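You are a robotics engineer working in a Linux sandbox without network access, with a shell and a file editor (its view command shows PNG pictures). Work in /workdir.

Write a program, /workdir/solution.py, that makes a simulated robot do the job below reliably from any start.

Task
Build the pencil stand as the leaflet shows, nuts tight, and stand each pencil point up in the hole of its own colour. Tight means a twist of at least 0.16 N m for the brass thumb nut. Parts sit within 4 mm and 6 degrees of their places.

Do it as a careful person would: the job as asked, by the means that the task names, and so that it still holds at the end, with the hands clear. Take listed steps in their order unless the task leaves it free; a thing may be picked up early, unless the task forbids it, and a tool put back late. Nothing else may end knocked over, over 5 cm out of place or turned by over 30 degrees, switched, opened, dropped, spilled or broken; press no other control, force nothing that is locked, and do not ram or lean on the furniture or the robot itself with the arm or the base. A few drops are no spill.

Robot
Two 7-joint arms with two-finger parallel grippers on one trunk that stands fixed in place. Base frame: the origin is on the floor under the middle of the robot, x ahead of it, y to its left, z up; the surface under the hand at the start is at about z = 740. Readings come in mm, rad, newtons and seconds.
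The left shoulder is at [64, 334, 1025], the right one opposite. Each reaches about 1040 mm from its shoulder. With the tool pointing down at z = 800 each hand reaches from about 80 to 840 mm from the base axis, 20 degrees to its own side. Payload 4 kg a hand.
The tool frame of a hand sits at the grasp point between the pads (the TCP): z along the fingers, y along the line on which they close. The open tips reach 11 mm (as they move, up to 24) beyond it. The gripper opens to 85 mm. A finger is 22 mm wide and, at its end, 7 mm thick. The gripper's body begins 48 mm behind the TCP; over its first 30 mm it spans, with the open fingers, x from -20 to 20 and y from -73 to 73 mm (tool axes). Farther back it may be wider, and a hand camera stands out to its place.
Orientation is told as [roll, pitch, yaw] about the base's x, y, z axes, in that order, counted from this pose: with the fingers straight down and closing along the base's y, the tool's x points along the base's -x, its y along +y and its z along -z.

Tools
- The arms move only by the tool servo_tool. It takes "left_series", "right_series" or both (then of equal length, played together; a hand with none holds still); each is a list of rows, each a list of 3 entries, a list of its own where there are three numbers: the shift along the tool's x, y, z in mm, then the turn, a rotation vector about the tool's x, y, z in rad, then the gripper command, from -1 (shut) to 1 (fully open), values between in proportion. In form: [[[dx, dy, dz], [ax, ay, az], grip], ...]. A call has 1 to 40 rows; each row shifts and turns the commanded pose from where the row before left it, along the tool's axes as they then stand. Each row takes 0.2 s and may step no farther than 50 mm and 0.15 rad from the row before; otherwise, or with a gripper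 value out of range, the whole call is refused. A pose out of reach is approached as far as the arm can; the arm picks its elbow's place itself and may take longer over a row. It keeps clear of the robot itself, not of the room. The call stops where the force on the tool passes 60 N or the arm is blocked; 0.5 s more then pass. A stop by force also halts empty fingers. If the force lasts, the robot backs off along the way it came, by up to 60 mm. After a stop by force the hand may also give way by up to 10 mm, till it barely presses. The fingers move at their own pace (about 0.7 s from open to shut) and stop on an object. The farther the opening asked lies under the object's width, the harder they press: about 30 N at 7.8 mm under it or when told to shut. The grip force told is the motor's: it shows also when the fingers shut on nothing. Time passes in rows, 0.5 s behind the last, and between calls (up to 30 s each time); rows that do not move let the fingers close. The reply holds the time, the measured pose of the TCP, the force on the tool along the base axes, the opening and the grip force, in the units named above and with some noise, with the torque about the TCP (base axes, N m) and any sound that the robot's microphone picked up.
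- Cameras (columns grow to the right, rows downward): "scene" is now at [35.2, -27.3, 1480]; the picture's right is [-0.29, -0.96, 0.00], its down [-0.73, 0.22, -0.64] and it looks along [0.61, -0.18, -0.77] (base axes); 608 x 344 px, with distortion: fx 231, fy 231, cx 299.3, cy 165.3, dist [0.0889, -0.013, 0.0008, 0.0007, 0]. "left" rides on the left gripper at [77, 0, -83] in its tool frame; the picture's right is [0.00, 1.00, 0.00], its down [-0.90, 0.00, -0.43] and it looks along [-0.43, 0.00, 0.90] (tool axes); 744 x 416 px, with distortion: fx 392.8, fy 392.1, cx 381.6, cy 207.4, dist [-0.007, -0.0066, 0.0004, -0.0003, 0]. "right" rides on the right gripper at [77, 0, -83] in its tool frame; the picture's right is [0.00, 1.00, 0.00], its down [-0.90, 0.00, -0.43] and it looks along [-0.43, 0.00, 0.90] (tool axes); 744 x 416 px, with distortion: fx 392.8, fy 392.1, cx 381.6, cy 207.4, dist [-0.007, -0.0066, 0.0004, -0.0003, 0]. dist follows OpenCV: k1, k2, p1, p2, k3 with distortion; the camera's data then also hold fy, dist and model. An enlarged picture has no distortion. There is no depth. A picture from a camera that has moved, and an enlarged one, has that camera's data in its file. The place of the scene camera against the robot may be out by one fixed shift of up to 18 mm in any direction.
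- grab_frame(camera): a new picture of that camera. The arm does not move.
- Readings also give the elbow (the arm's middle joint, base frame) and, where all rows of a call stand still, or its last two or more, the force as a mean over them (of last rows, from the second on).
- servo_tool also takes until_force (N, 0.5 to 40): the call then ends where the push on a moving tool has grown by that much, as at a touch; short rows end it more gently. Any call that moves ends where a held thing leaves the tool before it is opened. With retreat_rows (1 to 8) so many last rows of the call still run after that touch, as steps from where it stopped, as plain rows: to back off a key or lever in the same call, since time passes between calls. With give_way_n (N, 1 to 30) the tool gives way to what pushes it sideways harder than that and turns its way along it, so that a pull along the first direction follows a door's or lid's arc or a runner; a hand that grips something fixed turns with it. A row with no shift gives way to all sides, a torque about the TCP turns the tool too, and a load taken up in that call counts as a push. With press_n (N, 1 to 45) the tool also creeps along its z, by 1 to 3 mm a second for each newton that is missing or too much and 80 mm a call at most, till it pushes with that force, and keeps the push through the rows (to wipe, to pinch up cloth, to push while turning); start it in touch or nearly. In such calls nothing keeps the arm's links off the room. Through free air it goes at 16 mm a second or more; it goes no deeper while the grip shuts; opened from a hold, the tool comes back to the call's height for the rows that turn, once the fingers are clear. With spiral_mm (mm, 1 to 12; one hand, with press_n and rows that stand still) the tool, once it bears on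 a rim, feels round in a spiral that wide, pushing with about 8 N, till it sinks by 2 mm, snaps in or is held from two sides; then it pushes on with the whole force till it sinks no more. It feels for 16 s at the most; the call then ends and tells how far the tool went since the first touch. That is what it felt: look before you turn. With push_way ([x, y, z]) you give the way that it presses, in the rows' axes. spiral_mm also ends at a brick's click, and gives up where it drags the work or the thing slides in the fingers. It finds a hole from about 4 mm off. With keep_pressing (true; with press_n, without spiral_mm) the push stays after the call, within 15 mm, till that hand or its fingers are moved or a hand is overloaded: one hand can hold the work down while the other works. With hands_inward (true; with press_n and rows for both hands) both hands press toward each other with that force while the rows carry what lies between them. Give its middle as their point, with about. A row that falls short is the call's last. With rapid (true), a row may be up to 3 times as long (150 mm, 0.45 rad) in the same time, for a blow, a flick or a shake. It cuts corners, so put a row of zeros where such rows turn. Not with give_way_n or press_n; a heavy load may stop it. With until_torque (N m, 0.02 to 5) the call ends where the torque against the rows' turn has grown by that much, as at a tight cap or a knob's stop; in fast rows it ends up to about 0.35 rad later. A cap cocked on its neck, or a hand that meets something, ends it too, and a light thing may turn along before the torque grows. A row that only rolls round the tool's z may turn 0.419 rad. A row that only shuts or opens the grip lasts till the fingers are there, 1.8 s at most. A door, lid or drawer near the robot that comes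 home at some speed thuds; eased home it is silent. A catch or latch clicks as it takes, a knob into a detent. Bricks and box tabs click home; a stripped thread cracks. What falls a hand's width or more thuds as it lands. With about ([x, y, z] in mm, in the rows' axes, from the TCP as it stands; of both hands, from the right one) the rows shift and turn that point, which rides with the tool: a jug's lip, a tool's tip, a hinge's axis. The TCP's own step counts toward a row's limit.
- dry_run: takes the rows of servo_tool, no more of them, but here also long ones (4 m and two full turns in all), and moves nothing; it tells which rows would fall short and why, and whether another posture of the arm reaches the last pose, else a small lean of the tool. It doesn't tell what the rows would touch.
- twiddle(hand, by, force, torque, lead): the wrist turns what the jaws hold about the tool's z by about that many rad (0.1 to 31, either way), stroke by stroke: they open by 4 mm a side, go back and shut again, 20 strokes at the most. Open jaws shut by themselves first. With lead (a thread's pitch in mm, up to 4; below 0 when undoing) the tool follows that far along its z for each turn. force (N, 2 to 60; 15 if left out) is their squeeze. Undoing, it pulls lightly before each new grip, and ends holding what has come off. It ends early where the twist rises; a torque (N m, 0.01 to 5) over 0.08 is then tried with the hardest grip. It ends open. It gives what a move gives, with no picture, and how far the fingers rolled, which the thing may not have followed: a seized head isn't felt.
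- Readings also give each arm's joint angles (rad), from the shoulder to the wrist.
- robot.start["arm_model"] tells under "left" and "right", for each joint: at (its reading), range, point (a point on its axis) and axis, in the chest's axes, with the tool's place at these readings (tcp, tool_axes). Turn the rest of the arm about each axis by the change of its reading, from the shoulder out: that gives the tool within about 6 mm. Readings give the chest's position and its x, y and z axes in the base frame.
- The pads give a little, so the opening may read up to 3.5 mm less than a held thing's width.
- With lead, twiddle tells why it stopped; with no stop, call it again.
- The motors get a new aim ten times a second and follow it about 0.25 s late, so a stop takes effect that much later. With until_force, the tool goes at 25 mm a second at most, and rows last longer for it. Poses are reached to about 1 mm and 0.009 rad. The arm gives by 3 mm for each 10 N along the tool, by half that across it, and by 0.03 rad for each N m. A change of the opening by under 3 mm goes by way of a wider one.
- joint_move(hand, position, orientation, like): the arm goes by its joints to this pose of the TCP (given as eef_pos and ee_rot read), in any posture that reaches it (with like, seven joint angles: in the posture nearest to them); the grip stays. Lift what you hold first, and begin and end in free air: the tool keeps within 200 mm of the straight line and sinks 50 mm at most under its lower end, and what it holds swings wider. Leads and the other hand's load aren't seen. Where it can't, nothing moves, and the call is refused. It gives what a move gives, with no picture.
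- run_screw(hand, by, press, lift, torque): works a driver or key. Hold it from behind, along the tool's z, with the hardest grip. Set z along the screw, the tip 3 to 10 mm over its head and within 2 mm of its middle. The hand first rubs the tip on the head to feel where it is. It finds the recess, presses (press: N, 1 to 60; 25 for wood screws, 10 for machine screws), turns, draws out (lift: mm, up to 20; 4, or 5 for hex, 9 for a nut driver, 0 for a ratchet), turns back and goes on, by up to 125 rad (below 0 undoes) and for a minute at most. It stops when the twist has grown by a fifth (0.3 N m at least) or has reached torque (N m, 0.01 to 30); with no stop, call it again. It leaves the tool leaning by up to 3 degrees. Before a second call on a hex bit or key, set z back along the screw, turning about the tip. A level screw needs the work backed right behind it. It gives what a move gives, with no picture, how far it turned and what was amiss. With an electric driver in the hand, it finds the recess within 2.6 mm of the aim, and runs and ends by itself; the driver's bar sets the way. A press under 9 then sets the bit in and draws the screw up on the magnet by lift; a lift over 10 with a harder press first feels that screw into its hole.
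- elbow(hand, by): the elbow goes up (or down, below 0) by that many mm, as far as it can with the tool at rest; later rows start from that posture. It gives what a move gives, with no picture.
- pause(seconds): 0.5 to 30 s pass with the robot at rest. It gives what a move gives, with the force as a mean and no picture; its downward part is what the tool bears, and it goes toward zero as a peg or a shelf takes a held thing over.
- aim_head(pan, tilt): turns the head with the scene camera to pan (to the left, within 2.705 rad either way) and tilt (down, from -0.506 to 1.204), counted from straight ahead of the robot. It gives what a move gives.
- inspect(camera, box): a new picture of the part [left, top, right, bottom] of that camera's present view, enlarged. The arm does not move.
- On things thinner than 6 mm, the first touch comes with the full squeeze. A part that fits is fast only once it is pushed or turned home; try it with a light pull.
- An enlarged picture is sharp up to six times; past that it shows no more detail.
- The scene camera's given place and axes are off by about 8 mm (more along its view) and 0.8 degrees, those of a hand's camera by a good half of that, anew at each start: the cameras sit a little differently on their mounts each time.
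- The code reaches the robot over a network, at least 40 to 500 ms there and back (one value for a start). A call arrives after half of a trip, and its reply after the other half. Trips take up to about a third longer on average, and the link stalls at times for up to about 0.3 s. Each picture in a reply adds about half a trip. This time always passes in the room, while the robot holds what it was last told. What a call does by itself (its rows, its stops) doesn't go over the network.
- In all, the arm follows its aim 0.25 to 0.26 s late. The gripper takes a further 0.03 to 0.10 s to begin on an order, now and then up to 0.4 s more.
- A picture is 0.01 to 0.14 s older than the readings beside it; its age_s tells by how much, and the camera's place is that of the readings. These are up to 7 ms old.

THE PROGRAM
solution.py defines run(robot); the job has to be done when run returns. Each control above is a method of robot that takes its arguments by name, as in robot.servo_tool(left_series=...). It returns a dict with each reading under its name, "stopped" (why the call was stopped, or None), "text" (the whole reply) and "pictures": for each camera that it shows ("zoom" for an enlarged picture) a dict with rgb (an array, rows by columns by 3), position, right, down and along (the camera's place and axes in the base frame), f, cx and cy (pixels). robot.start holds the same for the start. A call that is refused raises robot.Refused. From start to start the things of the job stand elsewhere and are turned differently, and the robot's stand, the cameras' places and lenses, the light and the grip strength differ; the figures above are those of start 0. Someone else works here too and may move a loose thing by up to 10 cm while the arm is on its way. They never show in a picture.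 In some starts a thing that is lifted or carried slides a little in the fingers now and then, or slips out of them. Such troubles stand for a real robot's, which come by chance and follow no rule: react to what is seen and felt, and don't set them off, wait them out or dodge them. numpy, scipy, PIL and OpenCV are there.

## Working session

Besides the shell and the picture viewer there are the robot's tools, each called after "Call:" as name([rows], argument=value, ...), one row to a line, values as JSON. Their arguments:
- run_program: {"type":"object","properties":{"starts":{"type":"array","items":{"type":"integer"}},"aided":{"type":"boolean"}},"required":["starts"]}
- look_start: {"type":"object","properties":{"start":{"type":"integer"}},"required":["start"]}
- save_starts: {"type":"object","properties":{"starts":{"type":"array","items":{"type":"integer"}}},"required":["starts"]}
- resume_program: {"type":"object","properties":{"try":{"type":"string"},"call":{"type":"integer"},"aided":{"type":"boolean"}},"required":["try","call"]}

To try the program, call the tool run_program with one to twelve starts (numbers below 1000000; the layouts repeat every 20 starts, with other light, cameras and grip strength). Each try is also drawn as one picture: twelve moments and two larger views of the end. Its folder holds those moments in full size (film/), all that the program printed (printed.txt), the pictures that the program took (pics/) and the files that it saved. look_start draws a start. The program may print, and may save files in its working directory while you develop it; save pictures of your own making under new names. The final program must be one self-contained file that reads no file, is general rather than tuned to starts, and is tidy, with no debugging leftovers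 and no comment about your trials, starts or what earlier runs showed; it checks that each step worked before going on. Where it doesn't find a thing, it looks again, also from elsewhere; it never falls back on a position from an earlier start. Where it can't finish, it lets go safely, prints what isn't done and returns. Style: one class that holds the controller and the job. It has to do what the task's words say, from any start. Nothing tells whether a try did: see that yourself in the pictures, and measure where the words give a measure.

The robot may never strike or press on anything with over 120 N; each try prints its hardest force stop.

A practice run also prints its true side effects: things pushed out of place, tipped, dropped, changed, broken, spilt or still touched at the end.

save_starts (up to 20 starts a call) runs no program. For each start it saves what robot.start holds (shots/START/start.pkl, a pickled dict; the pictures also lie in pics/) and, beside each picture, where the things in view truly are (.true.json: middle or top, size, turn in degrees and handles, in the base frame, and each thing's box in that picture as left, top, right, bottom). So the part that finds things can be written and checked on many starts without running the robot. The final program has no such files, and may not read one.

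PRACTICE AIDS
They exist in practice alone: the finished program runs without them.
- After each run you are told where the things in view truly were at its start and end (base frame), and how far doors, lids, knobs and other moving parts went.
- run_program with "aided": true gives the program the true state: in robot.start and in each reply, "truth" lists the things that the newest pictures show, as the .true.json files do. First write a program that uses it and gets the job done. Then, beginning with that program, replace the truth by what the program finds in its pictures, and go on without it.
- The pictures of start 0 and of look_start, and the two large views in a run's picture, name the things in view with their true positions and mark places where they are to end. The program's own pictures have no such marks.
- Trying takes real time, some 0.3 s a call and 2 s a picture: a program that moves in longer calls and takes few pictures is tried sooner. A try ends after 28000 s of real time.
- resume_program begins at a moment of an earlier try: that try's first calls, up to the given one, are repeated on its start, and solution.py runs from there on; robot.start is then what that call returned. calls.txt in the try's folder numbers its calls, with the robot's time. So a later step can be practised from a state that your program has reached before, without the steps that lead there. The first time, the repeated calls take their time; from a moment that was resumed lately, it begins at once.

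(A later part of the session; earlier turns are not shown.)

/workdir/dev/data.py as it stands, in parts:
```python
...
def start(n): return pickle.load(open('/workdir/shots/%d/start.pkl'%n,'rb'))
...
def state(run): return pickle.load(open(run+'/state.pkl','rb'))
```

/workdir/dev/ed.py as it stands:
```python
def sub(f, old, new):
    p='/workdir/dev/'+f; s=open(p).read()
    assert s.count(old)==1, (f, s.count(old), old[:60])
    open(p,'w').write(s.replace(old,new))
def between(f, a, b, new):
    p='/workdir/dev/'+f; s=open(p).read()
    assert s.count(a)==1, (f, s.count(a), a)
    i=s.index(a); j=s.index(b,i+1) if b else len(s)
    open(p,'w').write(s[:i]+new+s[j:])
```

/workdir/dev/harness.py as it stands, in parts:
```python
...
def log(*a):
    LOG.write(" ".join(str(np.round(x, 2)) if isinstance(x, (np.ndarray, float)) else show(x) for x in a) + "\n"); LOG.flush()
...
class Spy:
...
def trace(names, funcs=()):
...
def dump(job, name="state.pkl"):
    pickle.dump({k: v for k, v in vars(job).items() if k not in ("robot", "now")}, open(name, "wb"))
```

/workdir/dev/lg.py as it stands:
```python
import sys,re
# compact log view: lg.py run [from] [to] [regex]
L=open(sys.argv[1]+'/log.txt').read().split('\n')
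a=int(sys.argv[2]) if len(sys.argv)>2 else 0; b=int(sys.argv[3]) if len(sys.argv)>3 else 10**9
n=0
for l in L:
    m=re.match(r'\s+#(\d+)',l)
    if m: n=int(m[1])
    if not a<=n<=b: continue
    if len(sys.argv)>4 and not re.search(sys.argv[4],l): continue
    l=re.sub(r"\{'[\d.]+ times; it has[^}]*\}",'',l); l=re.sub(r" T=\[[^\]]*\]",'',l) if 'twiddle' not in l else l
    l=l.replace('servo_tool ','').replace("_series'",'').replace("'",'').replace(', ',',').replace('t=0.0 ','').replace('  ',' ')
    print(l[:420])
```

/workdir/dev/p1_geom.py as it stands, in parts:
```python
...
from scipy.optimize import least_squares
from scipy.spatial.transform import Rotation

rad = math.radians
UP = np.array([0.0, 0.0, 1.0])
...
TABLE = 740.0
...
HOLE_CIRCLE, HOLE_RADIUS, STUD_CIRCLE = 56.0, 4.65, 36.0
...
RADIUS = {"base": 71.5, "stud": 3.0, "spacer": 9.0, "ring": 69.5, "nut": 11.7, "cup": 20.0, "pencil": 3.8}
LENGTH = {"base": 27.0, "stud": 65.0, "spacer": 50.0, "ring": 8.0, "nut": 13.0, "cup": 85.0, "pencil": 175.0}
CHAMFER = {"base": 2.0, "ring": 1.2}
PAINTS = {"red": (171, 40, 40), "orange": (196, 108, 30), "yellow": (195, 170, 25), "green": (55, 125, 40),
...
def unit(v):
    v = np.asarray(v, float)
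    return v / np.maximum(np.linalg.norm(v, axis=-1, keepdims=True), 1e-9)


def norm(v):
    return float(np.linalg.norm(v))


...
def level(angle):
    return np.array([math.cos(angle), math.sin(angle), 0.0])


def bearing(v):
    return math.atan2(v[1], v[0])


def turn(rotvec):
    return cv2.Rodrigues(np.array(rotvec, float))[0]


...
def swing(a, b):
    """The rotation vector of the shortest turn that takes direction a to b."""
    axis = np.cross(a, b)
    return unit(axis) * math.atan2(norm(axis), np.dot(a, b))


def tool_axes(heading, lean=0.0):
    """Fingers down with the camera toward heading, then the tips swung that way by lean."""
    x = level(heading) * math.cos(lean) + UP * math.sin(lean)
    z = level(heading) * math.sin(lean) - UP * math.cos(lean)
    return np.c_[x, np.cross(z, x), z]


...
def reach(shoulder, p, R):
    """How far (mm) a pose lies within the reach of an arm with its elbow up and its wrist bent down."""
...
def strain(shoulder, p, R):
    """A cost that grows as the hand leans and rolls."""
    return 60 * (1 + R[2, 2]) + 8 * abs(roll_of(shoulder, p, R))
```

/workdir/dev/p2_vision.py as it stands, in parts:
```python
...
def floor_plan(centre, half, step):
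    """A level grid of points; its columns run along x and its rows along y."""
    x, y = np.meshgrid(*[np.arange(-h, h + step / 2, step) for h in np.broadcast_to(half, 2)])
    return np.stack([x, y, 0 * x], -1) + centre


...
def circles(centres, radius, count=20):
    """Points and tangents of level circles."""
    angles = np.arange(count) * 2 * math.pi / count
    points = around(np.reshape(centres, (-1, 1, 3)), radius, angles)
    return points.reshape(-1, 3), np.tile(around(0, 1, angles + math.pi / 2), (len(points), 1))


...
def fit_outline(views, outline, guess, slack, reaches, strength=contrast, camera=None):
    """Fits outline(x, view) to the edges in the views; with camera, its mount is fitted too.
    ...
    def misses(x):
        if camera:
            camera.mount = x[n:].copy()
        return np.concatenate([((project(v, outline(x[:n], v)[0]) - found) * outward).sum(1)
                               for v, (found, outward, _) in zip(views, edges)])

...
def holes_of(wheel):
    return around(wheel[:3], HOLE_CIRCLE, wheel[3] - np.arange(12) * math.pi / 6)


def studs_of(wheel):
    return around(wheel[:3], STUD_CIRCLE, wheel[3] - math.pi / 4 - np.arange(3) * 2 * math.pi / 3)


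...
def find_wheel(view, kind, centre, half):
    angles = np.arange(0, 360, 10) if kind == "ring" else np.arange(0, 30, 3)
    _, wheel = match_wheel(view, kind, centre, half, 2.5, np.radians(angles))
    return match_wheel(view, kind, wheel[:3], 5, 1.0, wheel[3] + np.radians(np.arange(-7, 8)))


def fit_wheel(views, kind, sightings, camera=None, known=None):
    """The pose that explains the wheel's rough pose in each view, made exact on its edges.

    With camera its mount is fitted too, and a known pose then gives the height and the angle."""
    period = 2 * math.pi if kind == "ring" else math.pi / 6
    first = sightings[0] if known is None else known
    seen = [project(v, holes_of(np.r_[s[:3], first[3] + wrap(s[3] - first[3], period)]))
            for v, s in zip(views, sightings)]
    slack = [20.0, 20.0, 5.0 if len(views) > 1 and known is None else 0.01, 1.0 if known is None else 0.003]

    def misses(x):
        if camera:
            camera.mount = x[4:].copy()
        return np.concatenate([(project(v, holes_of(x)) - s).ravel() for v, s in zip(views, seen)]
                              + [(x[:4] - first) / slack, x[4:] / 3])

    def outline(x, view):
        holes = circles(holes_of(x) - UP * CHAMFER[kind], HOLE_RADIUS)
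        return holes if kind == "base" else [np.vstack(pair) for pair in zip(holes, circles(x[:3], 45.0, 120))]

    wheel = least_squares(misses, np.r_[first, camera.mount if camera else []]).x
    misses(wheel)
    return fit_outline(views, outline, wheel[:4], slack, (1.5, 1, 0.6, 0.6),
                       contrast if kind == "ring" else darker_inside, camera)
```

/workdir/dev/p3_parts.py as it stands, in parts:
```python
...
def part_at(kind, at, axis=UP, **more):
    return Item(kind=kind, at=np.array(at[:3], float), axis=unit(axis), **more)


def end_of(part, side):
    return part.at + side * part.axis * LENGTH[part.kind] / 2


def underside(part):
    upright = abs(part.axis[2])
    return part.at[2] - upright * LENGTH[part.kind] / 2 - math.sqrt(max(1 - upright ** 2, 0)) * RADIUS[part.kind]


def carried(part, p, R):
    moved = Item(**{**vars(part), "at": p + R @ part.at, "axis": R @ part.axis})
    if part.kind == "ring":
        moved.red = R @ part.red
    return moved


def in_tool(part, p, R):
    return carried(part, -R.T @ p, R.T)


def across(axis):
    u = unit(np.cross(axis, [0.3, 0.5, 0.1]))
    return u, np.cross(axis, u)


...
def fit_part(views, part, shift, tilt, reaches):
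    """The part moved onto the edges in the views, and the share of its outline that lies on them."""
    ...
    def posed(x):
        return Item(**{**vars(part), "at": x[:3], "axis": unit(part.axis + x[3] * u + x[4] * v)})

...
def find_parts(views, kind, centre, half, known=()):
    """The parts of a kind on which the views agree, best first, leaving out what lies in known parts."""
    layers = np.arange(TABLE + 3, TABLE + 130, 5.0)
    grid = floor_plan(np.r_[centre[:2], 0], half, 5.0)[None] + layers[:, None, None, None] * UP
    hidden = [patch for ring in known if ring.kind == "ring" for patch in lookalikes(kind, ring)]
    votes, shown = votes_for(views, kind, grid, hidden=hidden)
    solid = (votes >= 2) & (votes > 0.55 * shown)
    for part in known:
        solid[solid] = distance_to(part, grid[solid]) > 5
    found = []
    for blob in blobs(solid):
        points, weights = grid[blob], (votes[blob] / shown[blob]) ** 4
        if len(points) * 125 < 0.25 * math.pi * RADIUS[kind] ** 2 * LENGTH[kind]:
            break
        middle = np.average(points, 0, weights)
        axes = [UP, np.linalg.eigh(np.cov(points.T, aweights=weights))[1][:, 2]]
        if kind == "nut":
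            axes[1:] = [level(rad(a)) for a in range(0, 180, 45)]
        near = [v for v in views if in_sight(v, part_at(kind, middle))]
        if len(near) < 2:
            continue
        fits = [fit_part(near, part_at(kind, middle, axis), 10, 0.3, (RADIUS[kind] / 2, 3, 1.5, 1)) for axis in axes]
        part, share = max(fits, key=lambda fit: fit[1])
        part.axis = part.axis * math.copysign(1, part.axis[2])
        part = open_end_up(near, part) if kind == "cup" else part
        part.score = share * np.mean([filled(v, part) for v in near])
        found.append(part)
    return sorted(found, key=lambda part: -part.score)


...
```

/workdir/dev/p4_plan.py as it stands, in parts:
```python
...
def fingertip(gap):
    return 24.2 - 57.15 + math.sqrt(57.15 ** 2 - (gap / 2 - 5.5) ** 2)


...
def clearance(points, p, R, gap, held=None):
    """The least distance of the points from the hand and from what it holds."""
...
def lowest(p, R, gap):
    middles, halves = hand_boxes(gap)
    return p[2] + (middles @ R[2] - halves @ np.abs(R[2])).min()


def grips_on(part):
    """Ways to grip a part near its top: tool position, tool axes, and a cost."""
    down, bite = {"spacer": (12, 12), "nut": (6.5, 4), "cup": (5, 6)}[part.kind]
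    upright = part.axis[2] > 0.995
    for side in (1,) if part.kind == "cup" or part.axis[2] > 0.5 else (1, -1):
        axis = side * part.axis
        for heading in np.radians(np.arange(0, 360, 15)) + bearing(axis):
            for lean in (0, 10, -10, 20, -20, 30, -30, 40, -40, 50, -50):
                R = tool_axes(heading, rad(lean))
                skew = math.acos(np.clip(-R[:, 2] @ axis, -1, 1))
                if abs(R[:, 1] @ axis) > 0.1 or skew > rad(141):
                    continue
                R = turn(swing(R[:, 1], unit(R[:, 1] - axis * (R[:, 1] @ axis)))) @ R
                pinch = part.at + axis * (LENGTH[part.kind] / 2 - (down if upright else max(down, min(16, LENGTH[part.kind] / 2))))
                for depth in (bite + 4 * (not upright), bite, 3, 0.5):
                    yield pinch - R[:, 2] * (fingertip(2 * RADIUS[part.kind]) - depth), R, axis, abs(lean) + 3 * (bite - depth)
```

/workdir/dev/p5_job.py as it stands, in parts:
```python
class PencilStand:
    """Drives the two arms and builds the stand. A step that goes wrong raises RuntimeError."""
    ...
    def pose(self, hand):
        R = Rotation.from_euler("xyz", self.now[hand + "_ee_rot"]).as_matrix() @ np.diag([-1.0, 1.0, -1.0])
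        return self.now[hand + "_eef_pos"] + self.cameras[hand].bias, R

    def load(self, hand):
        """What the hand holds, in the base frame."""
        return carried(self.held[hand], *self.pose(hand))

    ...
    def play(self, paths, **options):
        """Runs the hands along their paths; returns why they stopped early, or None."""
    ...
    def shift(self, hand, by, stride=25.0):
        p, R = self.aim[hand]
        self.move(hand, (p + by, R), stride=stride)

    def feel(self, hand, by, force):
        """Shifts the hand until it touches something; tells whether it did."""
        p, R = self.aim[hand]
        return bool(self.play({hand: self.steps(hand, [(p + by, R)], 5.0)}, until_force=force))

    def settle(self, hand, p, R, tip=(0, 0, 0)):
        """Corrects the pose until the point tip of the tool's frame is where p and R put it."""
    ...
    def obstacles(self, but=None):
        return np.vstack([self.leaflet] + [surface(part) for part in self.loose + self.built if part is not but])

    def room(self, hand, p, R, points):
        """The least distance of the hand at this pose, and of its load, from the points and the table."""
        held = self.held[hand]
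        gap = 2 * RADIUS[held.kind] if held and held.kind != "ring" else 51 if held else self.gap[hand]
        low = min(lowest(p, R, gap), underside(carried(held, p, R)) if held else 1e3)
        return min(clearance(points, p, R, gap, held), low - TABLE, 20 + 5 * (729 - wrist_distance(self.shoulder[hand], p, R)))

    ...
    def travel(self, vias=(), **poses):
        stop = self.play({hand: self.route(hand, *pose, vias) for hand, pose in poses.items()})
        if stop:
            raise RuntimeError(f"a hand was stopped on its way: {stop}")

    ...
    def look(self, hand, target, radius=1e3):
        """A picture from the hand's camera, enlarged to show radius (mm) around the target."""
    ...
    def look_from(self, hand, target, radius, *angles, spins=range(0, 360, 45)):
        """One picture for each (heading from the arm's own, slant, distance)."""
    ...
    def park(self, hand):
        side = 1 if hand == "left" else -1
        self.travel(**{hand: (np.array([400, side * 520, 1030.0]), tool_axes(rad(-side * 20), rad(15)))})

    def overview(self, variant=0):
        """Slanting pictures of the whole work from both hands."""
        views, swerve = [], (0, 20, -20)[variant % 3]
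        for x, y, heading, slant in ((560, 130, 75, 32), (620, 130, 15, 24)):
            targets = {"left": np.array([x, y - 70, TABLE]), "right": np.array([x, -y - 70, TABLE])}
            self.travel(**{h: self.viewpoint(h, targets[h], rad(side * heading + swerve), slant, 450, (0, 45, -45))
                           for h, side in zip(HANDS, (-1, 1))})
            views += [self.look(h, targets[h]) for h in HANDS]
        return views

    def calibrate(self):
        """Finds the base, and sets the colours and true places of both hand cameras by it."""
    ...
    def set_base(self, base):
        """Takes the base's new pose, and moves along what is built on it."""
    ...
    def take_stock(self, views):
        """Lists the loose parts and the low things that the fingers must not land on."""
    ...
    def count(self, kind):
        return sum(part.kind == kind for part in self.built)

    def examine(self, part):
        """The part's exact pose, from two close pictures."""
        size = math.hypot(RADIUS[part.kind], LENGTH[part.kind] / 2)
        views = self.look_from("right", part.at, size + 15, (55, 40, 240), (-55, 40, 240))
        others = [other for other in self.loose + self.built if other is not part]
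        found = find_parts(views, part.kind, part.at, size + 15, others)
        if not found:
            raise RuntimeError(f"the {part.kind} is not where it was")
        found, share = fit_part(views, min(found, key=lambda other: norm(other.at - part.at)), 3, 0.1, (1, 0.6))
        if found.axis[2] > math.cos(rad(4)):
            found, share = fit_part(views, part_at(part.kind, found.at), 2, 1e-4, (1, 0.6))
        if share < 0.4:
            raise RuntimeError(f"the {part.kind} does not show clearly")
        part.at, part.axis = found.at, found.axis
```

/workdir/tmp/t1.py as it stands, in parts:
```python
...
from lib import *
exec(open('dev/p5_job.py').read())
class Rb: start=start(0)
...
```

```bash
cd /workdir; python3 - <<'E'
import sys; sys.path.insert(0,'dev')
from ed import *
sub('p5_job.py','(620, 130, 15, 24))','(660, 130, 15, 20))')
sub('p1_geom.py','CHAMFER = {','WIDTH = {"spacer": 18.0, "ring": 51.0, "nut": 23.0, "cup": 40.0, "pencil": 7.6}\nCHAMFER = {')
sub('p5_job.py','''gap = 2 * RADIUS[held.kind] if held and held.kind != "ring" else 51 if held else self.gap[hand]''','''gap = WIDTH[held.kind] if held else self.gap[hand]''')
sub('p5_job.py','''    def feel(self, hand, by, force):''','''    def feel(self, hand, by, force, stride=5.0):''')
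sub('p5_job.py','''[(p + by, R)], 5.0)}''','''[(p + by, R)], stride)}''')
sub('p3_parts.py','''        part, share = max(fits, key=lambda fit: fit[1])''','''        part, share = max(fits, key=lambda fit: fit[1] * (1 + 0.2 * abs(fit[0].axis[2])))''')
sub('p3_parts.py','''def end_of(part''','''def altered(part, **changes):
    return Item(**{**vars(part), **changes})


def end_of(part''')
sub('p3_parts.py','''Item(**{**vars(part), "at": p + R @ part.at, "axis": R @ part.axis})''','''altered(part, at=p + R @ part.at, axis=R @ part.axis)''')
sub('p3_parts.py','''Item(**{**vars(part), "at": x[:3], "axis": unit(part.axis + x[3] * u + x[4] * v)})''','''altered(part, at=x[:3], axis=unit(part.axis + x[3] * u + x[4] * v))''')
between('p4_plan.py','def grips_on(',None,'''def grips_on(part):
    """Ways to grip a part near its top: a cost, the tool's pose, and the part with its axis toward that top."""
    tip = fingertip(WIDTH[part.kind])
    if part.kind == "ring":
        for heading, lean, side in product(range(0, 360, 10), (0, 10), (-1, 1)):
            R = tool_axes(rad(heading), rad(lean))
            yield 3 * lean, part.at + 44 * side * R[:, 1] - 2.8 * UP + 11 * R[2, 0] * UP - tip * R[:, 2], R, part
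        return
    down, bites = {"spacer": (12, (12, 6)), "nut": (6.5, (4, 2, 0)), "cup": (5, (6, 3))}[part.kind]
    if part.axis[2] < 0.995 and part.kind != "nut":
        down, bites = 16, (10, 7, 4, 2)
    for side in (1,) if part.kind == "cup" or part.axis[2] > 0.5 else (1, -1):
        top = altered(part, axis=side * part.axis)
        for heading, lean in product(range(0, 360, 15), range(-50, 51, 5)):
            R = tool_axes(bearing(top.axis) + rad(heading), rad(lean))
            skew = math.acos(np.clip(-R[:, 2] @ top.axis, -1, 1))
            if abs(R[:, 1] @ top.axis) < 0.1 and skew < rad(141):
                R = turn(swing(R[:, 1], unit(R[:, 1] - top.axis * (R[:, 1] @ top.axis)))) @ R
                for bite in bites:
                    pinch = end_of(top, 1) - down * top.axis
                    yield 50 * skew + 3 * (bites[0] - bite), pinch - (tip - bite) * R[:, 2], R, top


def poses_for(held, goal):
    """The tool's poses that put what it holds at the goal."""
    R = turn(swing(held.axis, goal.axis)) if held.axis @ goal.axis > -0.9 else \\
        turn(swing(-held.axis, goal.axis)) @ turn(math.pi * across(held.axis)[0])
    spins = [bearing(goal.red) - bearing(R @ held.red)] if goal.kind == "ring" else np.radians(range(0, 360, 10))
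    return [(goal.at - Q @ held.at, Q) for Q in (turn(goal.axis * spin) @ R for spin in spins)]
''')
E
cat > dev/p6_parts.py <<'E'
    # Handling parts

    def placing(self, held, goals, points, margin=5.0):
        """The easiest free pose of the right hand that sets what it holds on one of the goals."""
        shoulder, gap = self.shoulder["right"], WIDTH[held.kind] + 8
        options = [(strain(shoulder, p, R) + goal.cost, p, R, goal) for goal in goals for p, R in poses_for(held, goal)
                   if R[2, 2] < -0.4 and (goal.drop == 0 or held.kind != "nut" or R[2, 2] < -0.999)]
        for _, p, R, goal in sorted(options, key=itemgetter(0)):
            if (min(reach(shoulder, q, R) for q in (p, p + (goal.drop + 15) * UP)) > margin
                    and lowest(p, R, gap) > TABLE + 1 and clearance(points, p, R, gap) > 0.5):
                return p, R, goal
        return None

    def gripping(self, part, goals):
        """The easiest grip on the part that also lets the hand set it on one of the goals."""
        shoulder, things = self.shoulder["right"], self.obstacles(but=part)
        options = sorted(((cost + strain(shoulder, p, R) / 2, p, R, top) for cost, p, R, top in grips_on(part)
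                          if lowest(p, R, WIDTH[part.kind]) > TABLE + 1 and reach(shoulder, p, R) > 7),
                         key=itemgetter(0))
        hopeless = set()
        for spare, room in ((12, 6), (7, 1.5)):
            gap = WIDTH[part.kind] + spare
            for _, p, R, top in options:
                held = in_tool(top, p, R)
                key = tuple(np.round(np.r_[held.at, 50 * held.axis, 50 * getattr(held, "red", UP)]))
                if key in hopeless or clearance(self.ground, p, R, gap) < 1.2 or any(
                        clearance(things, p - back * R[:, 2], R, gap) < room for back in (0, 15, 35)):
                    continue
                if self.placing(held, goals, things, 8):
                    return p, R, gap, top
                hopeless.add(key)
        return None

    def rests_for(self, part):
        """Free places within easy reach where the part can be set down, upright if possible."""
        points = np.vstack([self.obstacles(but=part), self.ground])
        grid = floor_plan(np.array([520, -200, TABLE]), (110, 280), 20.0).reshape(-1, 3)
        free = cKDTree(points[:, :2]).query(grid[:, :2])[0] - RADIUS[part.kind]
        far = np.linalg.norm((grid - self.shoulder["right"])[:, :2], axis=1)
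        cost = 8 * np.maximum(70 - free, 0) + np.abs(far - 520) + 0.2 * np.linalg.norm(grid - part.at, axis=1)
        spot = grid[cost.argmin()]
        if part.kind == "ring":
            return [[part_at("ring", spot + 4 * UP, red=level(rad(a)), drop=0, cost=0) for a in range(0, 360, 30)]]
        home = bearing(self.shoulder["right"] - spot)
        return [[part_at(part.kind, spot + LENGTH[part.kind] / 2 * UP, drop=0, cost=0)],
                [part_at(part.kind, spot + RADIUS[part.kind] * UP, level(home + rad(a)), drop=0, cost=abs(a))
                 for a in range(-90, 91, 30)]]

    def pick(self, part, p, R, gap, top):
        """Takes the part with the right hand and lifts it."""
        self.gap["right"] = gap
        self.travel(right=(p - 35 * R[:, 2], R))
        view = self.look("right", part.at, math.hypot(RADIUS[part.kind], LENGTH[part.kind] / 2) + 10)
        if part.kind == "ring":
            wheel, share = refit_wheel(view, "ring", np.r_[end_of(part, 1), bearing(part.red)])
            seen = part_at("ring", wheel[:3] - 4 * UP, red=level(wheel[3]))
        else:
            seen, share = fit_part([view], top, (2, 2, 0.01), 1e-4, (2, 1, 0.6))
        log("SEEN", seen, share, seen.at - part.at)
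        if share < 0.25 or norm(seen.at - part.at) > 3:
            raise RuntimeError(f"the {part.kind} has moved")
        p = p + (seen.at - part.at) / 2
        self.settle("right", p - 25 * R[:, 2], R)
        if self.feel("right", p - self.pose("right")[0], 6):
            q, R = self.pose("right")
            tips = [q + R @ [x, side * (gap / 2 + 4), fingertip(gap)] for x in (-6, 6) for side in (-1, 1)]
            self.ground = np.vstack([self.ground] + tips)
            self.shift("right", -30 * R[:, 2])
            raise RuntimeError(f"a finger touched something beside the {part.kind}")
        self.settle("right", p, R)
        width = self.grip("right", 0)
        if not -4 < width - WIDTH[part.kind] < 2:
            self.grip("right", gap)
            self.shift("right", -30 * R[:, 2])
            raise RuntimeError(f"the fingers did not close on the {part.kind}")
        held = in_tool(altered(seen, at=(seen.at + part.at) / 2), *self.pose("right"))
        held.at[1] = math.copysign(44, held.at[1]) if part.kind == "ring" else 0
        self.held["right"] = held
        self.loose = [other for other in self.loose if other is not part]
        self.shift("right", 25 * UP)
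        log("HELD", held)

    def release(self, hand):
        """Lets go and draws the fingers back; returns the part where it was left."""
        part = self.load(hand)
        self.held[hand] = None
        self.grip(hand, WIDTH[part.kind] + 8)
        self.shift(hand, -30 * self.aim[hand][1][:, 2], 15)
        return part

    def set_down(self, goals):
        p, R, goal = self.placing(self.held["right"], goals, self.obstacles())
        self.travel(right=(p + 15 * UP, R))
        self.settle("right", p + 10 * UP, R)
        self.feel("right", -22 * UP, 3, 2.5)
        self.release("right")
        self.loose.append(goal)
        return goal

    def fetch(self, kind, goals):
        """Gets a part of this kind into the right hand, in a grip that suits one of the goals."""
        parts = [part for part in self.loose if part.kind == kind]
        if not parts:
            raise RuntimeError(f"no {kind} is to be seen")
        part = min(parts, key=lambda part: norm(part.at - self.base[:3]))
        for _ in range(4):
            self.examine(part)
            grip = self.gripping(part, goals)
            if grip:
                return self.pick(part, *grip)
            for rests in self.rests_for(part):
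                grip = self.gripping(part, rests)
                if grip:
                    break
            else:
                raise RuntimeError(f"the {kind} cannot be gripped where it is")
            self.pick(part, *grip)
            part = self.set_down(rests)
        raise RuntimeError(f"the {kind} cannot be brought upright")

    def seats(self, kind, k):
        """Where the k-th part of this kind belongs, and through what drop it gets there."""
        centre, foot = self.base[:3], studs_of(self.base)[k % 3]
        if kind == "ring":
            near = unit(self.shoulder["right"] - centre)
            reds = [level(self.base[3] + rad(a)) for a in (0, 120, 240)]
            return [part_at(kind, centre + 54 * UP, red=red, drop=15, cost=-30 * red @ near) for red in reds]
        at, drop = {"spacer": (foot + 25 * UP, 65), "nut": (foot + 64.5 * UP, 7), "cup": (centre + 42.5 * UP, 58)}[kind]
        return [part_at(kind, at, drop=drop, cost=0)]

    def check_stand(self):
        """Corrects the place of the stand by a picture from where the right hand is."""
        view = self.look("right", self.base[:3] + 30 * UP, 80)
        if self.count("ring"):
            wheel, share = refit_wheel(view, "ring", self.ring)
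            log("STAND", wheel, share, wheel - self.ring)
        else:
            wheel, share = refit_wheel(view, "base", self.base)
            log("STAND", wheel, share, wheel - self.base)
        return view

    def insert(self, kind, k):
        """Lowers what the right hand holds onto its seat."""
        held = self.held["right"]
        way = self.placing(held, self.seats(kind, k), self.obstacles())
        if not way:
            raise RuntimeError(f"the {kind} cannot be seated in this grip")
        p, R, goal = way
        self.travel(right=(p + (goal.drop + 12) * UP, R))
        self.check_stand()
        tip = end_of(held, -1)
        self.settle("right", p + (goal.drop + 4) * UP, R, tip)
        log("ABOVE", self.load("right").at - goal.at)
        touched = self.feel("right", -12 * UP, 3, 2.0)
        log("TOUCH", touched, self.load("right").at - goal.at)
        if kind == "nut":
            return goal
        if touched:
            self.play({"right": [self.aim["right"]]}, press_n=8, spiral_mm=4, push_way=(R.T @ -UP).round(4).tolist())
            log("SPIRAL", self.load("right").at - goal.at)
        else:
            self.feel("right", -(goal.drop - 12) * UP, 5)
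            log("TOUCH", self.load("right").at - goal.at)
            self.feel("right", -10 * UP, 4, 1.5)
            log("TOUCH", self.load("right").at - goal.at)
        return goal

    def fit(self, kind, k):
        self.fetch(kind, self.seats(kind, k))
        goal = self.insert(kind, k)
        if kind == "nut":
            for _ in range(3):
                self.now = self.robot.twiddle(hand="right", by=31, force=15, torque=0.22, lead=1.0)
                log("TWIDDLE", self.load("right").at - goal.at)
                if self.now["stopped"]: break
            self.aim["right"] = self.pose("right")
        self.release("right")
        self.built.append(goal)
        if kind == "ring":
            self.ring = np.r_[end_of(goal, 1), bearing(goal.red)]
E
python3 - <<'E'
import sys; sys.path.insert(0,'/workdir/dev')
from ed import *
sub('p1_geom.py','from scipy.spatial.transform','from scipy.spatial import cKDTree\nfrom scipy.spatial.transform')
between('p2_vision.py','''    def outline(x, view):
        holes''',None,'''    wheel = least_squares(misses, np.r_[first, camera.mount if camera else []]).x
    misses(wheel)
    return fit_wheel_edges(views, kind, wheel[:4], slack, camera)


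def fit_wheel_edges(views, kind, wheel, slack, camera=None):
    def outline(x, view):
        holes = circles(holes_of(x) - UP * CHAMFER[kind], HOLE_RADIUS)
        return holes if kind == "base" else [np.vstack(pair) for pair in zip(holes, circles(x[:3], 45.0, 120))]

    return fit_outline(views, outline, wheel, slack, (1.5, 1, 0.6, 0.6),
                       contrast if kind == "ring" else darker_inside, camera)


def refit_wheel(view, kind, wheel):
    return fit_wheel_edges([view], kind, wheel, (3, 3, 0.01, 0.05))
''')
sub('p5_job.py','''        size = math.hypot(RADIUS[part.kind], LENGTH[part.kind] / 2)
        views = self.look_from("right", part.at, size + 15, (55, 40, 240), (-55, 40, 240))
''','''        size = math.hypot(RADIUS[part.kind], LENGTH[part.kind] / 2)
        views = self.look_from("right", part.at, size + 15, (55, 40, 240), (-55, 40, 240))
        if part.kind == "ring":
            scores, sightings = zip(*[find_wheel(v, "ring", end_of(part, 1), 25) for v in views])
            wheel, share = fit_wheel(views, "ring", sightings)
            log("RING", scores, wheel, share)
            if min(scores) < 0.6 or share < 0.3:
                raise RuntimeError("the ring is not where it was")
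            part.at, part.red = wheel[:3] - 4 * UP, level(wheel[3])
            return
''')
E
cat > dev/tail_parts.py <<'E'

trace(["examine", "take_stock", "calibrate", "set_base", "fit", "pick", "gripping", "set_down", "release", "insert"], ["find_parts", "fit_wheel"])
def run(robot):
    job = PencilStand(Spy(robot))
    try:
        views = job.calibrate()
        job.take_stock(views)
        log(job.loose); dump(job)
        job.park("left")
        for kind, k in [("spacer", 0), ("spacer", 1), ("spacer", 2), ("ring", 0), ("nut", 0), ("nut", 1), ("nut", 2), ("cup", 0)]:
            job.fit(kind, k)
            dump(job, "state_%d.pkl" % job.robot.n)
        job.look_from("right", job.base[:3] + 50 * UP, 80, (60, 50, 250), (-60, 50, 250))
    except Exception:
        print(traceback.format_exc())
    dump(job); print(len(job.loose), job.now["time"])
E
dev/build.sh parts; python3 - <<'E'
import sys,time; sys.path.insert(0,'/workdir/dev')
from lib import *
exec(open('/workdir/dev/p5_job.py').read()+open('/workdir/dev/p6_parts.py').read())
class Rb: start=start(0)
for n in (0,4,15):
  j=PencilStand(Rb); vars(j).update(state('/workdir/runs/014_start%d'%n))
  b=j.base.copy(); b[2]=767; j.set_base(b)
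  for part in j.loose:
    if underside(part)<740: part.at[2]+=740-underside(part)
    t=time.time(); g=j.gripping(part,j.seats(part.kind,0)); how='direct'
    if not g:
        for i,r in enumerate(j.rests_for(part)):
            g=j.gripping(part,r); how='rest%d %s'%(i,r[0].at)
            if g: break
    print(n,part.kind,part.at.round(),part.axis.round(2),how,g and (g[0].round(),g[1][:,2].round(2),g[1][:,0].round(2),g[2]),round(time.time()-t,1))
E
```

```text
0 ring [628. 168. 764.] [0. 0. 1.] direct (array([584., 161., 782.]), array([-0.,  0., -1.]), array([-0.17,  0.98,  0.  ]), 63.0) 0.0
0 cup [796. 100. 783.] [-0. -0.  1.] direct (array([790.,  97., 835.]), array([ 0.38,  0.18, -0.91]), array([0.82, 0.39, 0.42]), 52.0) 0.3
0 spacer [656.  45. 772.] [-0.  0.  1.] direct (array([656.,  45., 797.]), array([ 0., -0., -1.]), array([0.87, 0.5 , 0.  ]), 30.0) 0.3
0 spacer [766. -33. 765.] [-0. -0.  1.] direct (array([764., -34., 790.]), array([ 0.15,  0.08, -0.98]), array([0.88, 0.45, 0.17]), 30.0) 0.3
0 spacer [650. -93. 765.] [-0. -0.  1.] direct (array([650., -93., 790.]), array([ 0., -0., -1.]), array([0.88, 0.47, 0.  ]), 30.0) 0.3
0 nut [541. -15. 755.] [ 0. -0.  1.] direct (array([541., -15., 775.]), array([-0.,  0., -1.]), array([ 0.77,  0.64, -0.  ]), 35.0) 0.4
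0 nut [ 494. -164.  747.] [-0.  0.  1.] direct (array([ 494., -164.,  767.]), array([ 0., -0., -1.]), array([ 0.94,  0.34, -0.  ]), 35.0) 0.2
0 nut [ 720. -128.  747.] [-0. -0.  1.] direct (array([ 720., -128.,  767.]), array([-0.,  0., -1.]), array([0.98, 0.18, 0.  ]), 35.0) 0.2
4 ring [590. 160. 764.] [0. 0. 1.] direct (array([556., 188., 782.]), array([ 0.,  0., -1.]), array([0.64, 0.77, 0.  ]), 63.0) 0.0
4 cup [730.  24. 760.] [ 1.   -0.05 -0.  ] rest1 [410.  60. 760.] (array([754.,  23., 772.]), array([ 0.26, -0.01, -0.97]), array([ 0.96, -0.05,  0.26]), 52.0) 0.6
4 spacer [674. -57. 770.] [-0. -0.  1.] direct (array([674., -57., 795.]), array([-0.,  0., -1.]), array([0.95, 0.32, 0.  ]), 30.0) 0.3
4 spacer [717. 137. 765.] [-0. -0.  1.] direct (array([714., 135., 789.]), array([ 0.27,  0.21, -0.94]), array([0.74, 0.58, 0.34]), 30.0) 0.3
4 spacer [ 704. -130.  765.] [-0. -0.  1.] direct (array([ 704., -130.,  790.]), array([-0.,  0., -1.]), array([0.96, 0.29, 0.  ]), 30.0) 0.3
4 nut [442. -99. 747.] [ 0. -0.  1.] direct (array([442., -99., 766.]), array([-0.,  0., -1.]), array([0.79, 0.62, 0.  ]), 35.0) 0.2
4 nut [ 720. -260.  747.] [-0.  0.  1.] direct (array([ 720., -260.,  766.]), array([ 0., -0., -1.]), array([0.96, 0.27, 0.  ]), 35.0) 0.2
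4 nut [485. -59. 753.] [0.   0.99 0.15] rest1 [410.   60.  751.7] (array([485., -51., 775.]), array([-0.  , -0.34, -0.94]), array([ 0.  ,  0.94, -0.34]), 35.0) 3.1
15 ring [584. 160. 764.] [0. 0. 1.] direct (array([612., 126., 782.]), array([ 0.,  0., -1.]), array([0.77, 0.64, 0.  ]), 63.0) 0.0
15 cup [ 656. -118.  779.] [-0.04 -0.87  0.5 ] direct (array([ 655., -145.,  803.]), array([ 0.01,  0.34, -0.94]), array([0.04, 0.94, 0.34]), 52.0) 0.2
15 spacer [ 454. -108.  765.] [-0. -0.  1.] direct (array([ 454., -108.,  790.]), array([ 0.,  0., -1.]), array([-0.02,  1.  ,  0.  ]), 30.0) 0.3
15 spacer [ 458. -183.  765.] [-0.  0.  1.] direct (array([ 458., -183.,  790.]), array([ 0.,  0., -1.]), array([-0.01,  1.  , -0.  ]), 30.0) 0.3
15 spacer [ 461. -143.  803.] [ 0.02 -0.28  0.96] direct (array([ 461., -149.,  825.]), array([-0.02,  0.26, -0.97]), array([-0.06,  0.96,  0.26]), 30.0) 0.2
15 nut [707. 169. 747.] [0. 0. 1.] rest0 [410.   60.  746.5] (array([701., 164., 769.]), array([ 0.26,  0.22, -0.94]), array([0.72, 0.61, 0.34]), 35.0) 0.4
15 nut [662.   6. 753.] [0.02 0.99 0.15] rest1 [410.   60.  751.7] (array([662.,   6., 772.]), array([ 0.,  0., -1.]), array([0.02, 1.  , 0.  ]), 35.0) 2.6
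15 nut [721.  -8. 752.] [0.09 0.99 0.09] rest1 [410.   60.  751.7] (array([720., -18., 769.]), array([ 0.05,  0.5 , -0.87]), array([0.08, 0.86, 0.5 ]), 35.0) 3.6
```

Call:
run_program(starts=[0,12])

```text
start 0: the program ran to its end; ended at 300 s after 129 calls; force stops 0; side effects: none; picture: runs/015_start0/film.png
truly, at the start (base frame, mm): stone stand base middle [612.0, -211.0, 786.0], turned -90.0 degrees; walnut spacer middle [656.0, 45.0, 773.0], turned 45.0 degrees; walnut spacer middle [766.0, -34.0, 765.0], turned -28.0 degrees; walnut spacer middle [650.0, -94.0, 765.0], turned -180.0 degrees; colour wheel ring middle [630.0, 168.0, 764.0], turned -15.0 degrees; teal brush cup middle [796.0, 99.0, 782.0], turned 91.0 degrees; signal red pencil middle [681.0, -507.0, 760.0], turned 175.0 degrees; bright orange pencil middle [694.0, -383.0, 760.0], turned 175.0 degrees; canary yellow pencil middle [679.0, -582.0, 760.0], turned -5.0 degrees; meadow green pencil middle [688.0, -433.0, 760.0], turned 175.0 degrees; lake teal pencil middle [699.0, -333.0, 760.0], turned 175.0 degrees; true blue pencil middle [683.0, -533.0, 760.0], turned -5.0 degrees; royal purple pencil middle [686.0, -458.0, 760.0], turned 175.0 degrees; lotus pink pencil middle [675.0, -607.0, 760.0], turned 175.0 degrees; chalk white pencil middle [694.0, -408.0, 760.0], turned 175.0 degrees; mist grey pencil middle [677.0, -557.0, 760.0], turned 175.0 degrees
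truly, at the end (base frame, mm): stone stand base middle [612.0, -212.0, 786.0], turned -92.0 degrees; walnut spacer middle [623.0, -178.0, 791.0], turned 41.0 degrees; walnut spacer middle [578.0, -220.0, 791.0], turned -52.0 degrees; walnut spacer middle [637.0, -237.0, 791.0], turned 165.0 degrees; colour wheel ring middle [612.0, -212.0, 820.0], turned 28.0 degrees; teal brush cup middle [796.0, 99.0, 782.0], turned 91.0 degrees; signal red pencil middle [681.0, -507.0, 760.0], turned 175.0 degrees; bright orange pencil middle [694.0, -383.0, 760.0], turned 175.0 degrees; canary yellow pencil middle [679.0, -582.0, 760.0], turned -5.0 degrees; meadow green pencil middle [688.0, -433.0, 760.0], turned 175.0 degrees; lake teal pencil middle [699.0, -333.0, 760.0], turned 175.0 degrees; true blue pencil middle [683.0, -533.0, 760.0], turned -5.0 degrees; royal purple pencil middle [686.0, -458.0, 760.0], turned 175.0 degrees; lotus pink pencil middle [675.0, -607.0, 760.0], turned 175.0 degrees; chalk white pencil middle [694.0, -408.0, 760.0], turned 175.0 degrees; mist grey pencil middle [677.0, -557.0, 760.0], turned 175.0 degrees
Traceback (most recent call last):
  File "solution.py", line 1109, in run
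    job.fit(kind, k)
    ~~~~~~~^^^^^^^^^
  File "solution.py", line 1089, in g
    try: r = f(*a, **k)
             ~^^^^^^^^^
  File "solution.py", line 1047, in fit
    goal = self.insert(kind, k)
  File "solution.py", line 1089, in g
    try: r = f(*a, **k)
             ~^^^^^^^^^
  File "solution.py", line 1026, in insert
    self.travel(right=(p + (goal.drop + 12) * UP, R))
    ~~~~~~~~~~~^^^^^^^^^^^^^^^^^^^^^^^^^^^^^^^^^^^^^^
  File "solution.py", line 744, in travel
    raise RuntimeError(f"a hand was stopped on its way: {stop}")
RuntimeError: a hand was stopped on its way: stopped in row 7 (right hand): the held thing left the tool; the commanded pose is now the measured one

3 299.6

start 12: the program ran to its end; ended at 101 s after 43 calls; force stops 0; side effects: none; picture: runs/015_start12/film.png
truly, at the start (base frame, mm): stone stand base middle [557.0, -196.0, 786.0], turned -93.0 degrees; walnut spacer middle [522.0, -93.0, 765.0], turned -114.0 degrees; walnut spacer middle [443.0, -33.0, 765.0], turned 152.0 degrees; walnut spacer middle [443.0, 115.0, 765.0], turned 24.0 degrees; colour wheel ring middle [588.0, 160.0, 764.0], turned -15.0 degrees; teal brush cup middle [697.0, -134.0, 782.0], turned 124.0 degrees; signal red pencil middle [593.0, -520.0, 760.0], turned -179.0 degrees; bright orange pencil middle [592.0, -395.0, 760.0], turned -179.0 degrees; canary yellow pencil middle [599.0, -595.0, 760.0], turned 1.0 degrees; meadow green pencil middle [591.0, -445.0, 760.0], turned -179.0 degrees; lake teal pencil middle [590.0, -345.0, 760.0], turned -179.0 degrees; true blue pencil middle [597.0, -545.0, 760.0], turned 1.0 degrees; royal purple pencil middle [591.0, -470.0, 760.0], turned -179.0 degrees; lotus pink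 pencil middle [597.0, -620.0, 760.0], turned -179.0 degrees; chalk white pencil middle [594.0, -420.0, 760.0], turned -179.0 degrees; mist grey pencil middle [594.0, -570.0, 760.0], turned -179.0 degrees
truly, at the end (base frame, mm): stone stand base middle [557.0, -196.0, 786.0], turned -93.0 degrees; walnut spacer middle [568.0, -161.0, 791.0], turned -122.0 degrees; walnut spacer middle [443.0, -33.0, 765.0], turned 152.0 degrees; walnut spacer middle [443.0, 115.0, 765.0], turned 24.0 degrees; colour wheel ring middle [588.0, 160.0, 764.0], turned -15.0 degrees; teal brush cup middle [697.0, -134.0, 782.0], turned 124.0 degrees; signal red pencil middle [593.0, -520.0, 760.0], turned -179.0 degrees; bright orange pencil middle [592.0, -395.0, 760.0], turned -179.0 degrees; canary yellow pencil middle [599.0, -595.0, 760.0], turned 1.0 degrees; meadow green pencil middle [591.0, -445.0, 760.0], turned -179.0 degrees; lake teal pencil middle [590.0, -345.0, 760.0], turned -179.0 degrees; true blue pencil middle [597.0, -545.0, 760.0], turned 1.0 degrees; royal purple pencil middle [591.0, -470.0, 760.0], turned -179.0 degrees; lotus pink pencil middle [597.0, -620.0, 760.0], turned -179.0 degrees; chalk white pencil middle [594.0, -420.0, 760.0], turned -179.0 degrees; mist grey pencil middle [594.0, -570.0, 760.0], turned -179.0 degrees
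Traceback (most recent call last):
  File "solution.py", line 1109, in run
    job.fit(kind, k)
    ~~~~~~~^^^^^^^^^
  File "solution.py", line 1089, in g
    try: r = f(*a, **k)
             ~^^^^^^^^^
  File "solution.py", line 1046, in fit
    self.fetch(kind, self.seats(kind, k))
    ~~~~~~~~~~^^^^^^^^^^^^^^^^^^^^^^^^^^^
  File "solution.py", line 984, in fetch
    self.examine(part)
    ~~~~~~~~~~~~^^^^^^
  File "solution.py", line 1089, in g
    try: r = f(*a, **k)
             ~^^^^^^^^^
  File "solution.py", line 871, in examine
    raise RuntimeError(f"the {part.kind} is not where it was")
RuntimeError: the spacer is not where it was

6 100.2
```

```bash
cd /workdir; python3 dev/lg.py runs/015_start0 8 50 | cut -c1-260
```

```text
 #8 t=20.6 {left: 12} left p=[398.3,522.6,1029.3] F=[-0.1,0.9,-0.5] w=85.1 ff=0.0 j=[0.3,0.2,1.3,1.9,-0.5,1.2,1.4] 
 #9 t=25.8 {right: 17} right p=[636.0,-303.0,886.4] F=[0.2,-0.1,0.2] w=85.3 ff=0.0 j=[-0.6,1.3,-1.1,1.0,0.3,1.5,1.7] 
 #10 inspect {camera: right,box: [151,38,612,296]} 
 #11 t=32.3 {right: 18} right p=[594.2,-115.1,885.0] F=[-0.3,-0.6,0.4] w=85.3 ff=0.0 j=[1.0,1.1,0.8,1.0,-0.0,1.4,-1.8] 
 #12 inspect {camera: right,box: [148,36,612,296]} 
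 #13 t=36.3 {right: 12} right p=[638.5,-203.6,967.0] F=[-0.2,0.1,0.6] w=85.3 ff=0.1 j=[0.1,0.8,-0.3,1.0,0.2,1.4,-0.1] 
 #14 inspect {camera: right,box: [188,58,574,274]} 
< fit_wheel [[ 611.54 -210.09 766.86  -0. ],0.97]
< fit_wheel [[ 611.54 -210.09 766.85  -0. ],0.97]
> set_base [[ 611.54 -210.09 766.85  -0. ]] 
 #15 t=41.7 {right: 12} right p=[398.9,-520.7,1034.8] F=[-1.1,0.2,-1.2] w=85.3 ff=0.0 j=[-0.9,0.1,-0.3,1.8,-0.2,1.1,1.1] 
 #16 t=47.6 {left: 20} left p=[466.9,-213.2,931.4] F=[-1.2,0.4,0.3] w=85.1 ff=0.0 j=[1.4,0.8,0.2,1.3,0.9,0.9,-1.8] 
 #17 inspect {camera: left,box: [198,67,561,270]} 
 #18 t=52.4 {left: 13} left p=[609.0,-83.9,894.3] F=[-0.6,0.1,-0.7] w=85.1 ff=0.1 j=[-0.2,1.4,-1.5,1.3,0.9,0.8,0.7] 
 #19 inspect {camera: left,box: [170,48,587,282]} 
< fit_wheel [[ 611.73 -211.25 766.85  -0. ],0.86]
< fit_wheel [[ 611.73 -211.24 766.85  -0. ],0.86]
< calibrate [view,view,view,view]
> take_stock [[view,view,view,view]] 
< find_parts [<cup [795.5 100. 783.1] [-0.012 -0.006 1.  ] 0.59>]
< find_parts [<spacer [656.4 45.1 773.7] [-0.005 0.005 1.  ] 0.75>,<spacer [765.8 -32.2 766.7] [-0.014 0.007 1.  ] 0.42>,<spacer [650.1 -92.7 767. ] [-0.002 0.023 1.  ] 0.34>]
< find_parts [<nut [ 721. -127.1 748.2] [-0.073 0.026 0.997] 0.51>,<nut [ 494.9 -164.8 747.6] [-0.029 0.041 0.999] 0.38>,<nut [541. -14.9 755.9] [-0.088 0.055 0.995] 0.31>]
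[<ring [629. 168. 764.] [0. 0. 1.] 0>,<cup [795.5 100. 783.1] [-0.012 -0.006 1.  ] 0.59>,<spacer [656.4 45.1 773.7] [-0.005 0.005 1.  ] 0.75>,<spacer [765.8 -32.2 766.7] [-0.014 0.007 1.  ] 0.42>,<spacer [650.1 -92.7 767. ] [-0.002 0.023 1.  ] 0.34>,<nut [ 721
 #20 t=62.5 {left: 18} left p=[400.9,518.9,1033.1] F=[0.5,-0.7,0.1] w=85.1 ff=0.0 j=[-1.7,0.8,-1.8,1.8,0.7,1.3,0.2] 
> fit [spacer,0] 
> examine [<spacer [650.1 -92.7 767. ] [-0.002 0.023 1.  ] 0.34>] 
 #21 t=68.1 {right: 16} right p=[638.8,-142.1,896.2] F=[0.0,0.1,-0.7] w=85.3 ff=0.1 j=[0.4,0.8,0.5,1.3,-0.8,1.1,-1.5] 
 #22 inspect {camera: right,box: [227,80,536,253]} 
 #23 t=74.5 {right: 17} right p=[603.5,-64.8,901.4] F=[-0.2,0.3,0.4] w=85.3 ff=0.0 j=[0.3,0.8,-0.7,1.3,0.9,1.2,1.4] 
 #24 inspect {camera: right,box: [232,82,533,250]} 
< find_parts [<spacer [649.6 -93.3 772.8] [0.002 0.003 1.  ] 0.43>]
> gripping [<spacer [649.6 -93.2 772.6] [0. 0. 1.] 0.34>,[<spacer [ 636.9 -235.6 791.9] [0. 0. 1.] 0>]] 
< gripping [[649.56 -93.24 797.72],R(z=[-0. 0. -1.],x=[ 0.91 0.42 -0. ]),30.00,<spacer [649.6 -93.2 772.6] [0. 0. 1.] 0.34>]
> pick [<spacer [649.6 -93.2 772.6] [0. 0. 1.] 0.34>,[649.56 -93.24 797.72],R(z=[-0. 0. -1.],x=[ 0.91 0.42 -0. ]),30.00,<spacer [649.6 -93.2 772.6] [0. 0. 1.] 0.34>] 
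 #25 t=78.9 {right: 11} right p=[648.6,-92.7,831.0] F=[0.2,-0.2,0.8] w=29.8 ff=0.1 j=[0.6,1.0,0.5,1.0,-0.5,1.2,0.3] 
 #26 inspect {camera: right,box: [179,113,587,341]} 
SEEN <spacer [649.8 -93.4 772.6] [-0. -0. 1.] 0.34> 0.57 [ 0.29 -0.13 -0. ]
 #27 t=80.6 {right: 1} right p=[650.4,-94.2,823.1] F=[1.2,-1.6,0.6] w=29.8 ff=0.1 j=[0.6,1.0,0.5,1.0,-0.5,1.2,0.3] 
 #28 t=81.6 {right: 1} right p=[649.4,-92.6,822.8] F=[0.6,0.2,-0.2] w=29.8 ff=0.1 j=[0.6,1.0,0.5,1.0,-0.5,1.2,0.3] 
 #29 t=82.7 {right: 1} right p=[649.4,-93.7,823.1] F=[0.0,0.3,-0.5] w=29.8 ff=0.0 j=[0.6,1.0,0.5,1.0,-0.5,1.2,0.3] 
 #30 t=84.8 {right: 6,until_force: 6} right p=[651.5,-93.3,799.2] F=[-0.8,-0.6,0.0] w=29.8 ff=0.0 j=[0.6,1.0,0.5,1.0,-0.5,1.2,0.3] 
 #31 t=85.8 {right: 1} right p=[649.1,-93.3,797.0] F=[0.0,0.2,0.5] w=29.8 ff=0.0 j=[0.6,1.0,0.5,1.1,-0.5,1.2,0.3] 
 #32 t=87.0 {right: 1} right p=[649.9,-94.9,797.2] F=[1.2,-0.7,1.3] w=29.8 ff=0.0 j=[0.6,1.0,0.5,1.0,-0.5,1.2,0.3] 
 #33 t=88.0 {right: 1} right p=[649.2,-93.3,798.9] F=[-0.4,-0.4,-1.0] w=29.8 ff=0.0 j=[0.6,1.0,0.5,1.0,-0.5,1.2,0.3] 
 #34 t=89.8 {right: 1} right p=[650.7,-92.5,796.8] F=[0.4,0.1,0.2] w=29.8 ff=0.2 j=[0.6,1.0,0.5,1.0,-0.5,1.2,0.3] 
 #35 t=91.3 {right: 1} right p=[649.6,-92.5,796.5] F=[0.3,1.2,0.4] w=16.8 ff=30.2 j=[0.6,1.0,0.5,1.0,-0.5,1.2,0.3] 
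 #36 t=92.4 {right: 1} right p=[649.9,-93.7,819.9] F=[0.0,-0.2,0.3] w=16.8 ff=30.1 j=[0.6,1.0,0.5,1.0,-0.5,1.2,0.3] 
HELD <spacer [-0.2 0. 23.9] [-0.002 0.  -1.  ] 0.34>
> insert [spacer,0] 
 #37 t=94.5 {right: 6} right p=[640.1,-234.9,892.0] F=[-0.1,0.6,-0.2] w=16.8 ff=29.9 j=[0.5,0.8,0.6,1.2,-0.5,1.2,0.3] 
 #38 inspect {camera: right,box: [18,64,636,409]} 
STAND [ 611.62 -209.72 766.85  -0. ] 0.72 [0.08 0.37 0.  0. ]
 #39 t=96.9 {right: 1} right p=[636.6,-235.7,884.8] F=[0.9,0.3,0.3] w=16.8 ff=29.9 j=[0.5,0.8,0.6,1.2,-0.5,1.2,0.3] 
 #40 t=97.9 {right: 1} right p=[637.0,-235.9,884.9] F=[1.4,0.2,0.1] w=16.8 ff=29.7 j=[0.5,0.8,0.6,1.2,-0.5,1.2,0.3] 
 #41 t=99.0 {right: 1} right p=[636.8,-235.8,884.9] F=[2.0,0.6,-1.4] w=16.8 ff=29.9 j=[0.5,0.8,0.6,1.2,-0.5,1.2,0.3] 
 #42 t=100.0 {right: 1} right p=[636.8,-235.7,885.0] F=[2.4,-0.2,-0.4] w=16.8 ff=30.2 j=[0.5,0.8,0.6,1.2,-0.5,1.2,0.3] 
ABOVE [-0.4 -0.23 69.28]
 #43 t=102.1 {right: 6,until_force: 3} right p=[636.4,-235.2,877.6] F=[3.4,-1.5,0.3] w=16.8 ff=29.9 j=[0.5,0.8,0.6,1.2,-0.5,1.2,0.3] {stopped: "stopped in row 6 (right hand): the force on the tool changed by as much as was asked; the commanded pose now lies on
TOUCH True [-0.67 0.24 61.88]
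 #44 t=126.5 {right: 1,press_n: 8,spiral_mm: 4,push_way: [0.002,-0.0,1.0]} right p=[638.0,-237.6,821.2] F=[-2.0,-0.3,5.8] w=16.8 ff=29.9 j=[0.4,0.9,0.5,1.3,-0.5,1.1,0.3] {the right tool went since the first touch: [0.9,-2.0,-0.8]}
   TEXT the right tool went since the first touch: [0.9,-2.0,-0.8]
SPIRAL [ 0.49 -2.  5.49]
< insert <spacer [ 636.9 -235.6 791.9] [0. 0. 1.] 0>
> release [right] 
 #45 t=128.2 {right: 1} right p=[638.4,-237.5,821.1] F=[-0.8,1.0,-0.1] w=26.2 ff=0.0 j=[0.4,0.9,0.5,1.3,-0.5,1.1,0.3] 
 #46 t=130.3 {right: 3} right p=[640.3,-238.9,847.9] F=[0.0,-0.4,-0.5] w=26.2 ff=0.1 j=[0.4,0.9,0.6,1.2,-0.5,1.2,0.3] 
< release <spacer [ 637.4 -237.6 797.3] [ 0.015 -0.   1.  ] 0.34>
> fit [spacer,1] 
> examine [<spacer [765.8 -32.2 766.7] [-0.014 0.007 1.  ] 0.42>] 
 #47 t=134.2 {right: 12} right p=[754.3,-83.2,900.6] F=[0.5,-0.2,0.9] w=26.2 ff=0.0 j=[0.4,1.1,0.8,0.6,-1.1,1.5,-1.8] 
 #48 inspect {camera: right,box: [228,80,531,250]} 
 #49 t=141.4 {right: 15} right p=[719.9,-7.3,896.8] F=[0.5,-0.1,-0.1] w=26.2 ff=0.0 j=[0.5,1.1,-0.5,0.6,0.8,1.4,1.8] 
 #50 inspect {camera: right,box: [233,82,540,254]} 
< find_parts [<spacer [765.6 -32.7 766.1] [-0.007 0.001 1.  ] 0.87>]
> gripping [<spacer [765.6 -32.7 766.1] [-0. -0. 1.] 0.42>,[<spacer [ 576.7 -219.3 791.9] [0. 0. 1.] 0>]] 
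< gripping [[763.77 -33.7 790.99],R(z=[ 0.15 0.09 -0.98],x=[0.86 0.48 0.17]),30.00,<spacer [765.6 -32.7 766.1] [-0. -0. 1.] 0.42>]
> pick [<spacer [765.6 -32.7 766.1] [-0. -0. 1.] 0.42>,[763.77 -33.7 790.99],R(z=[ 0.15 0.09 -0.98],x=[0.86 0.48 0.17]),30.00,<spacer [765.6 -32.7 766.1] [-0. -0. 1.] 0.42>] 
```

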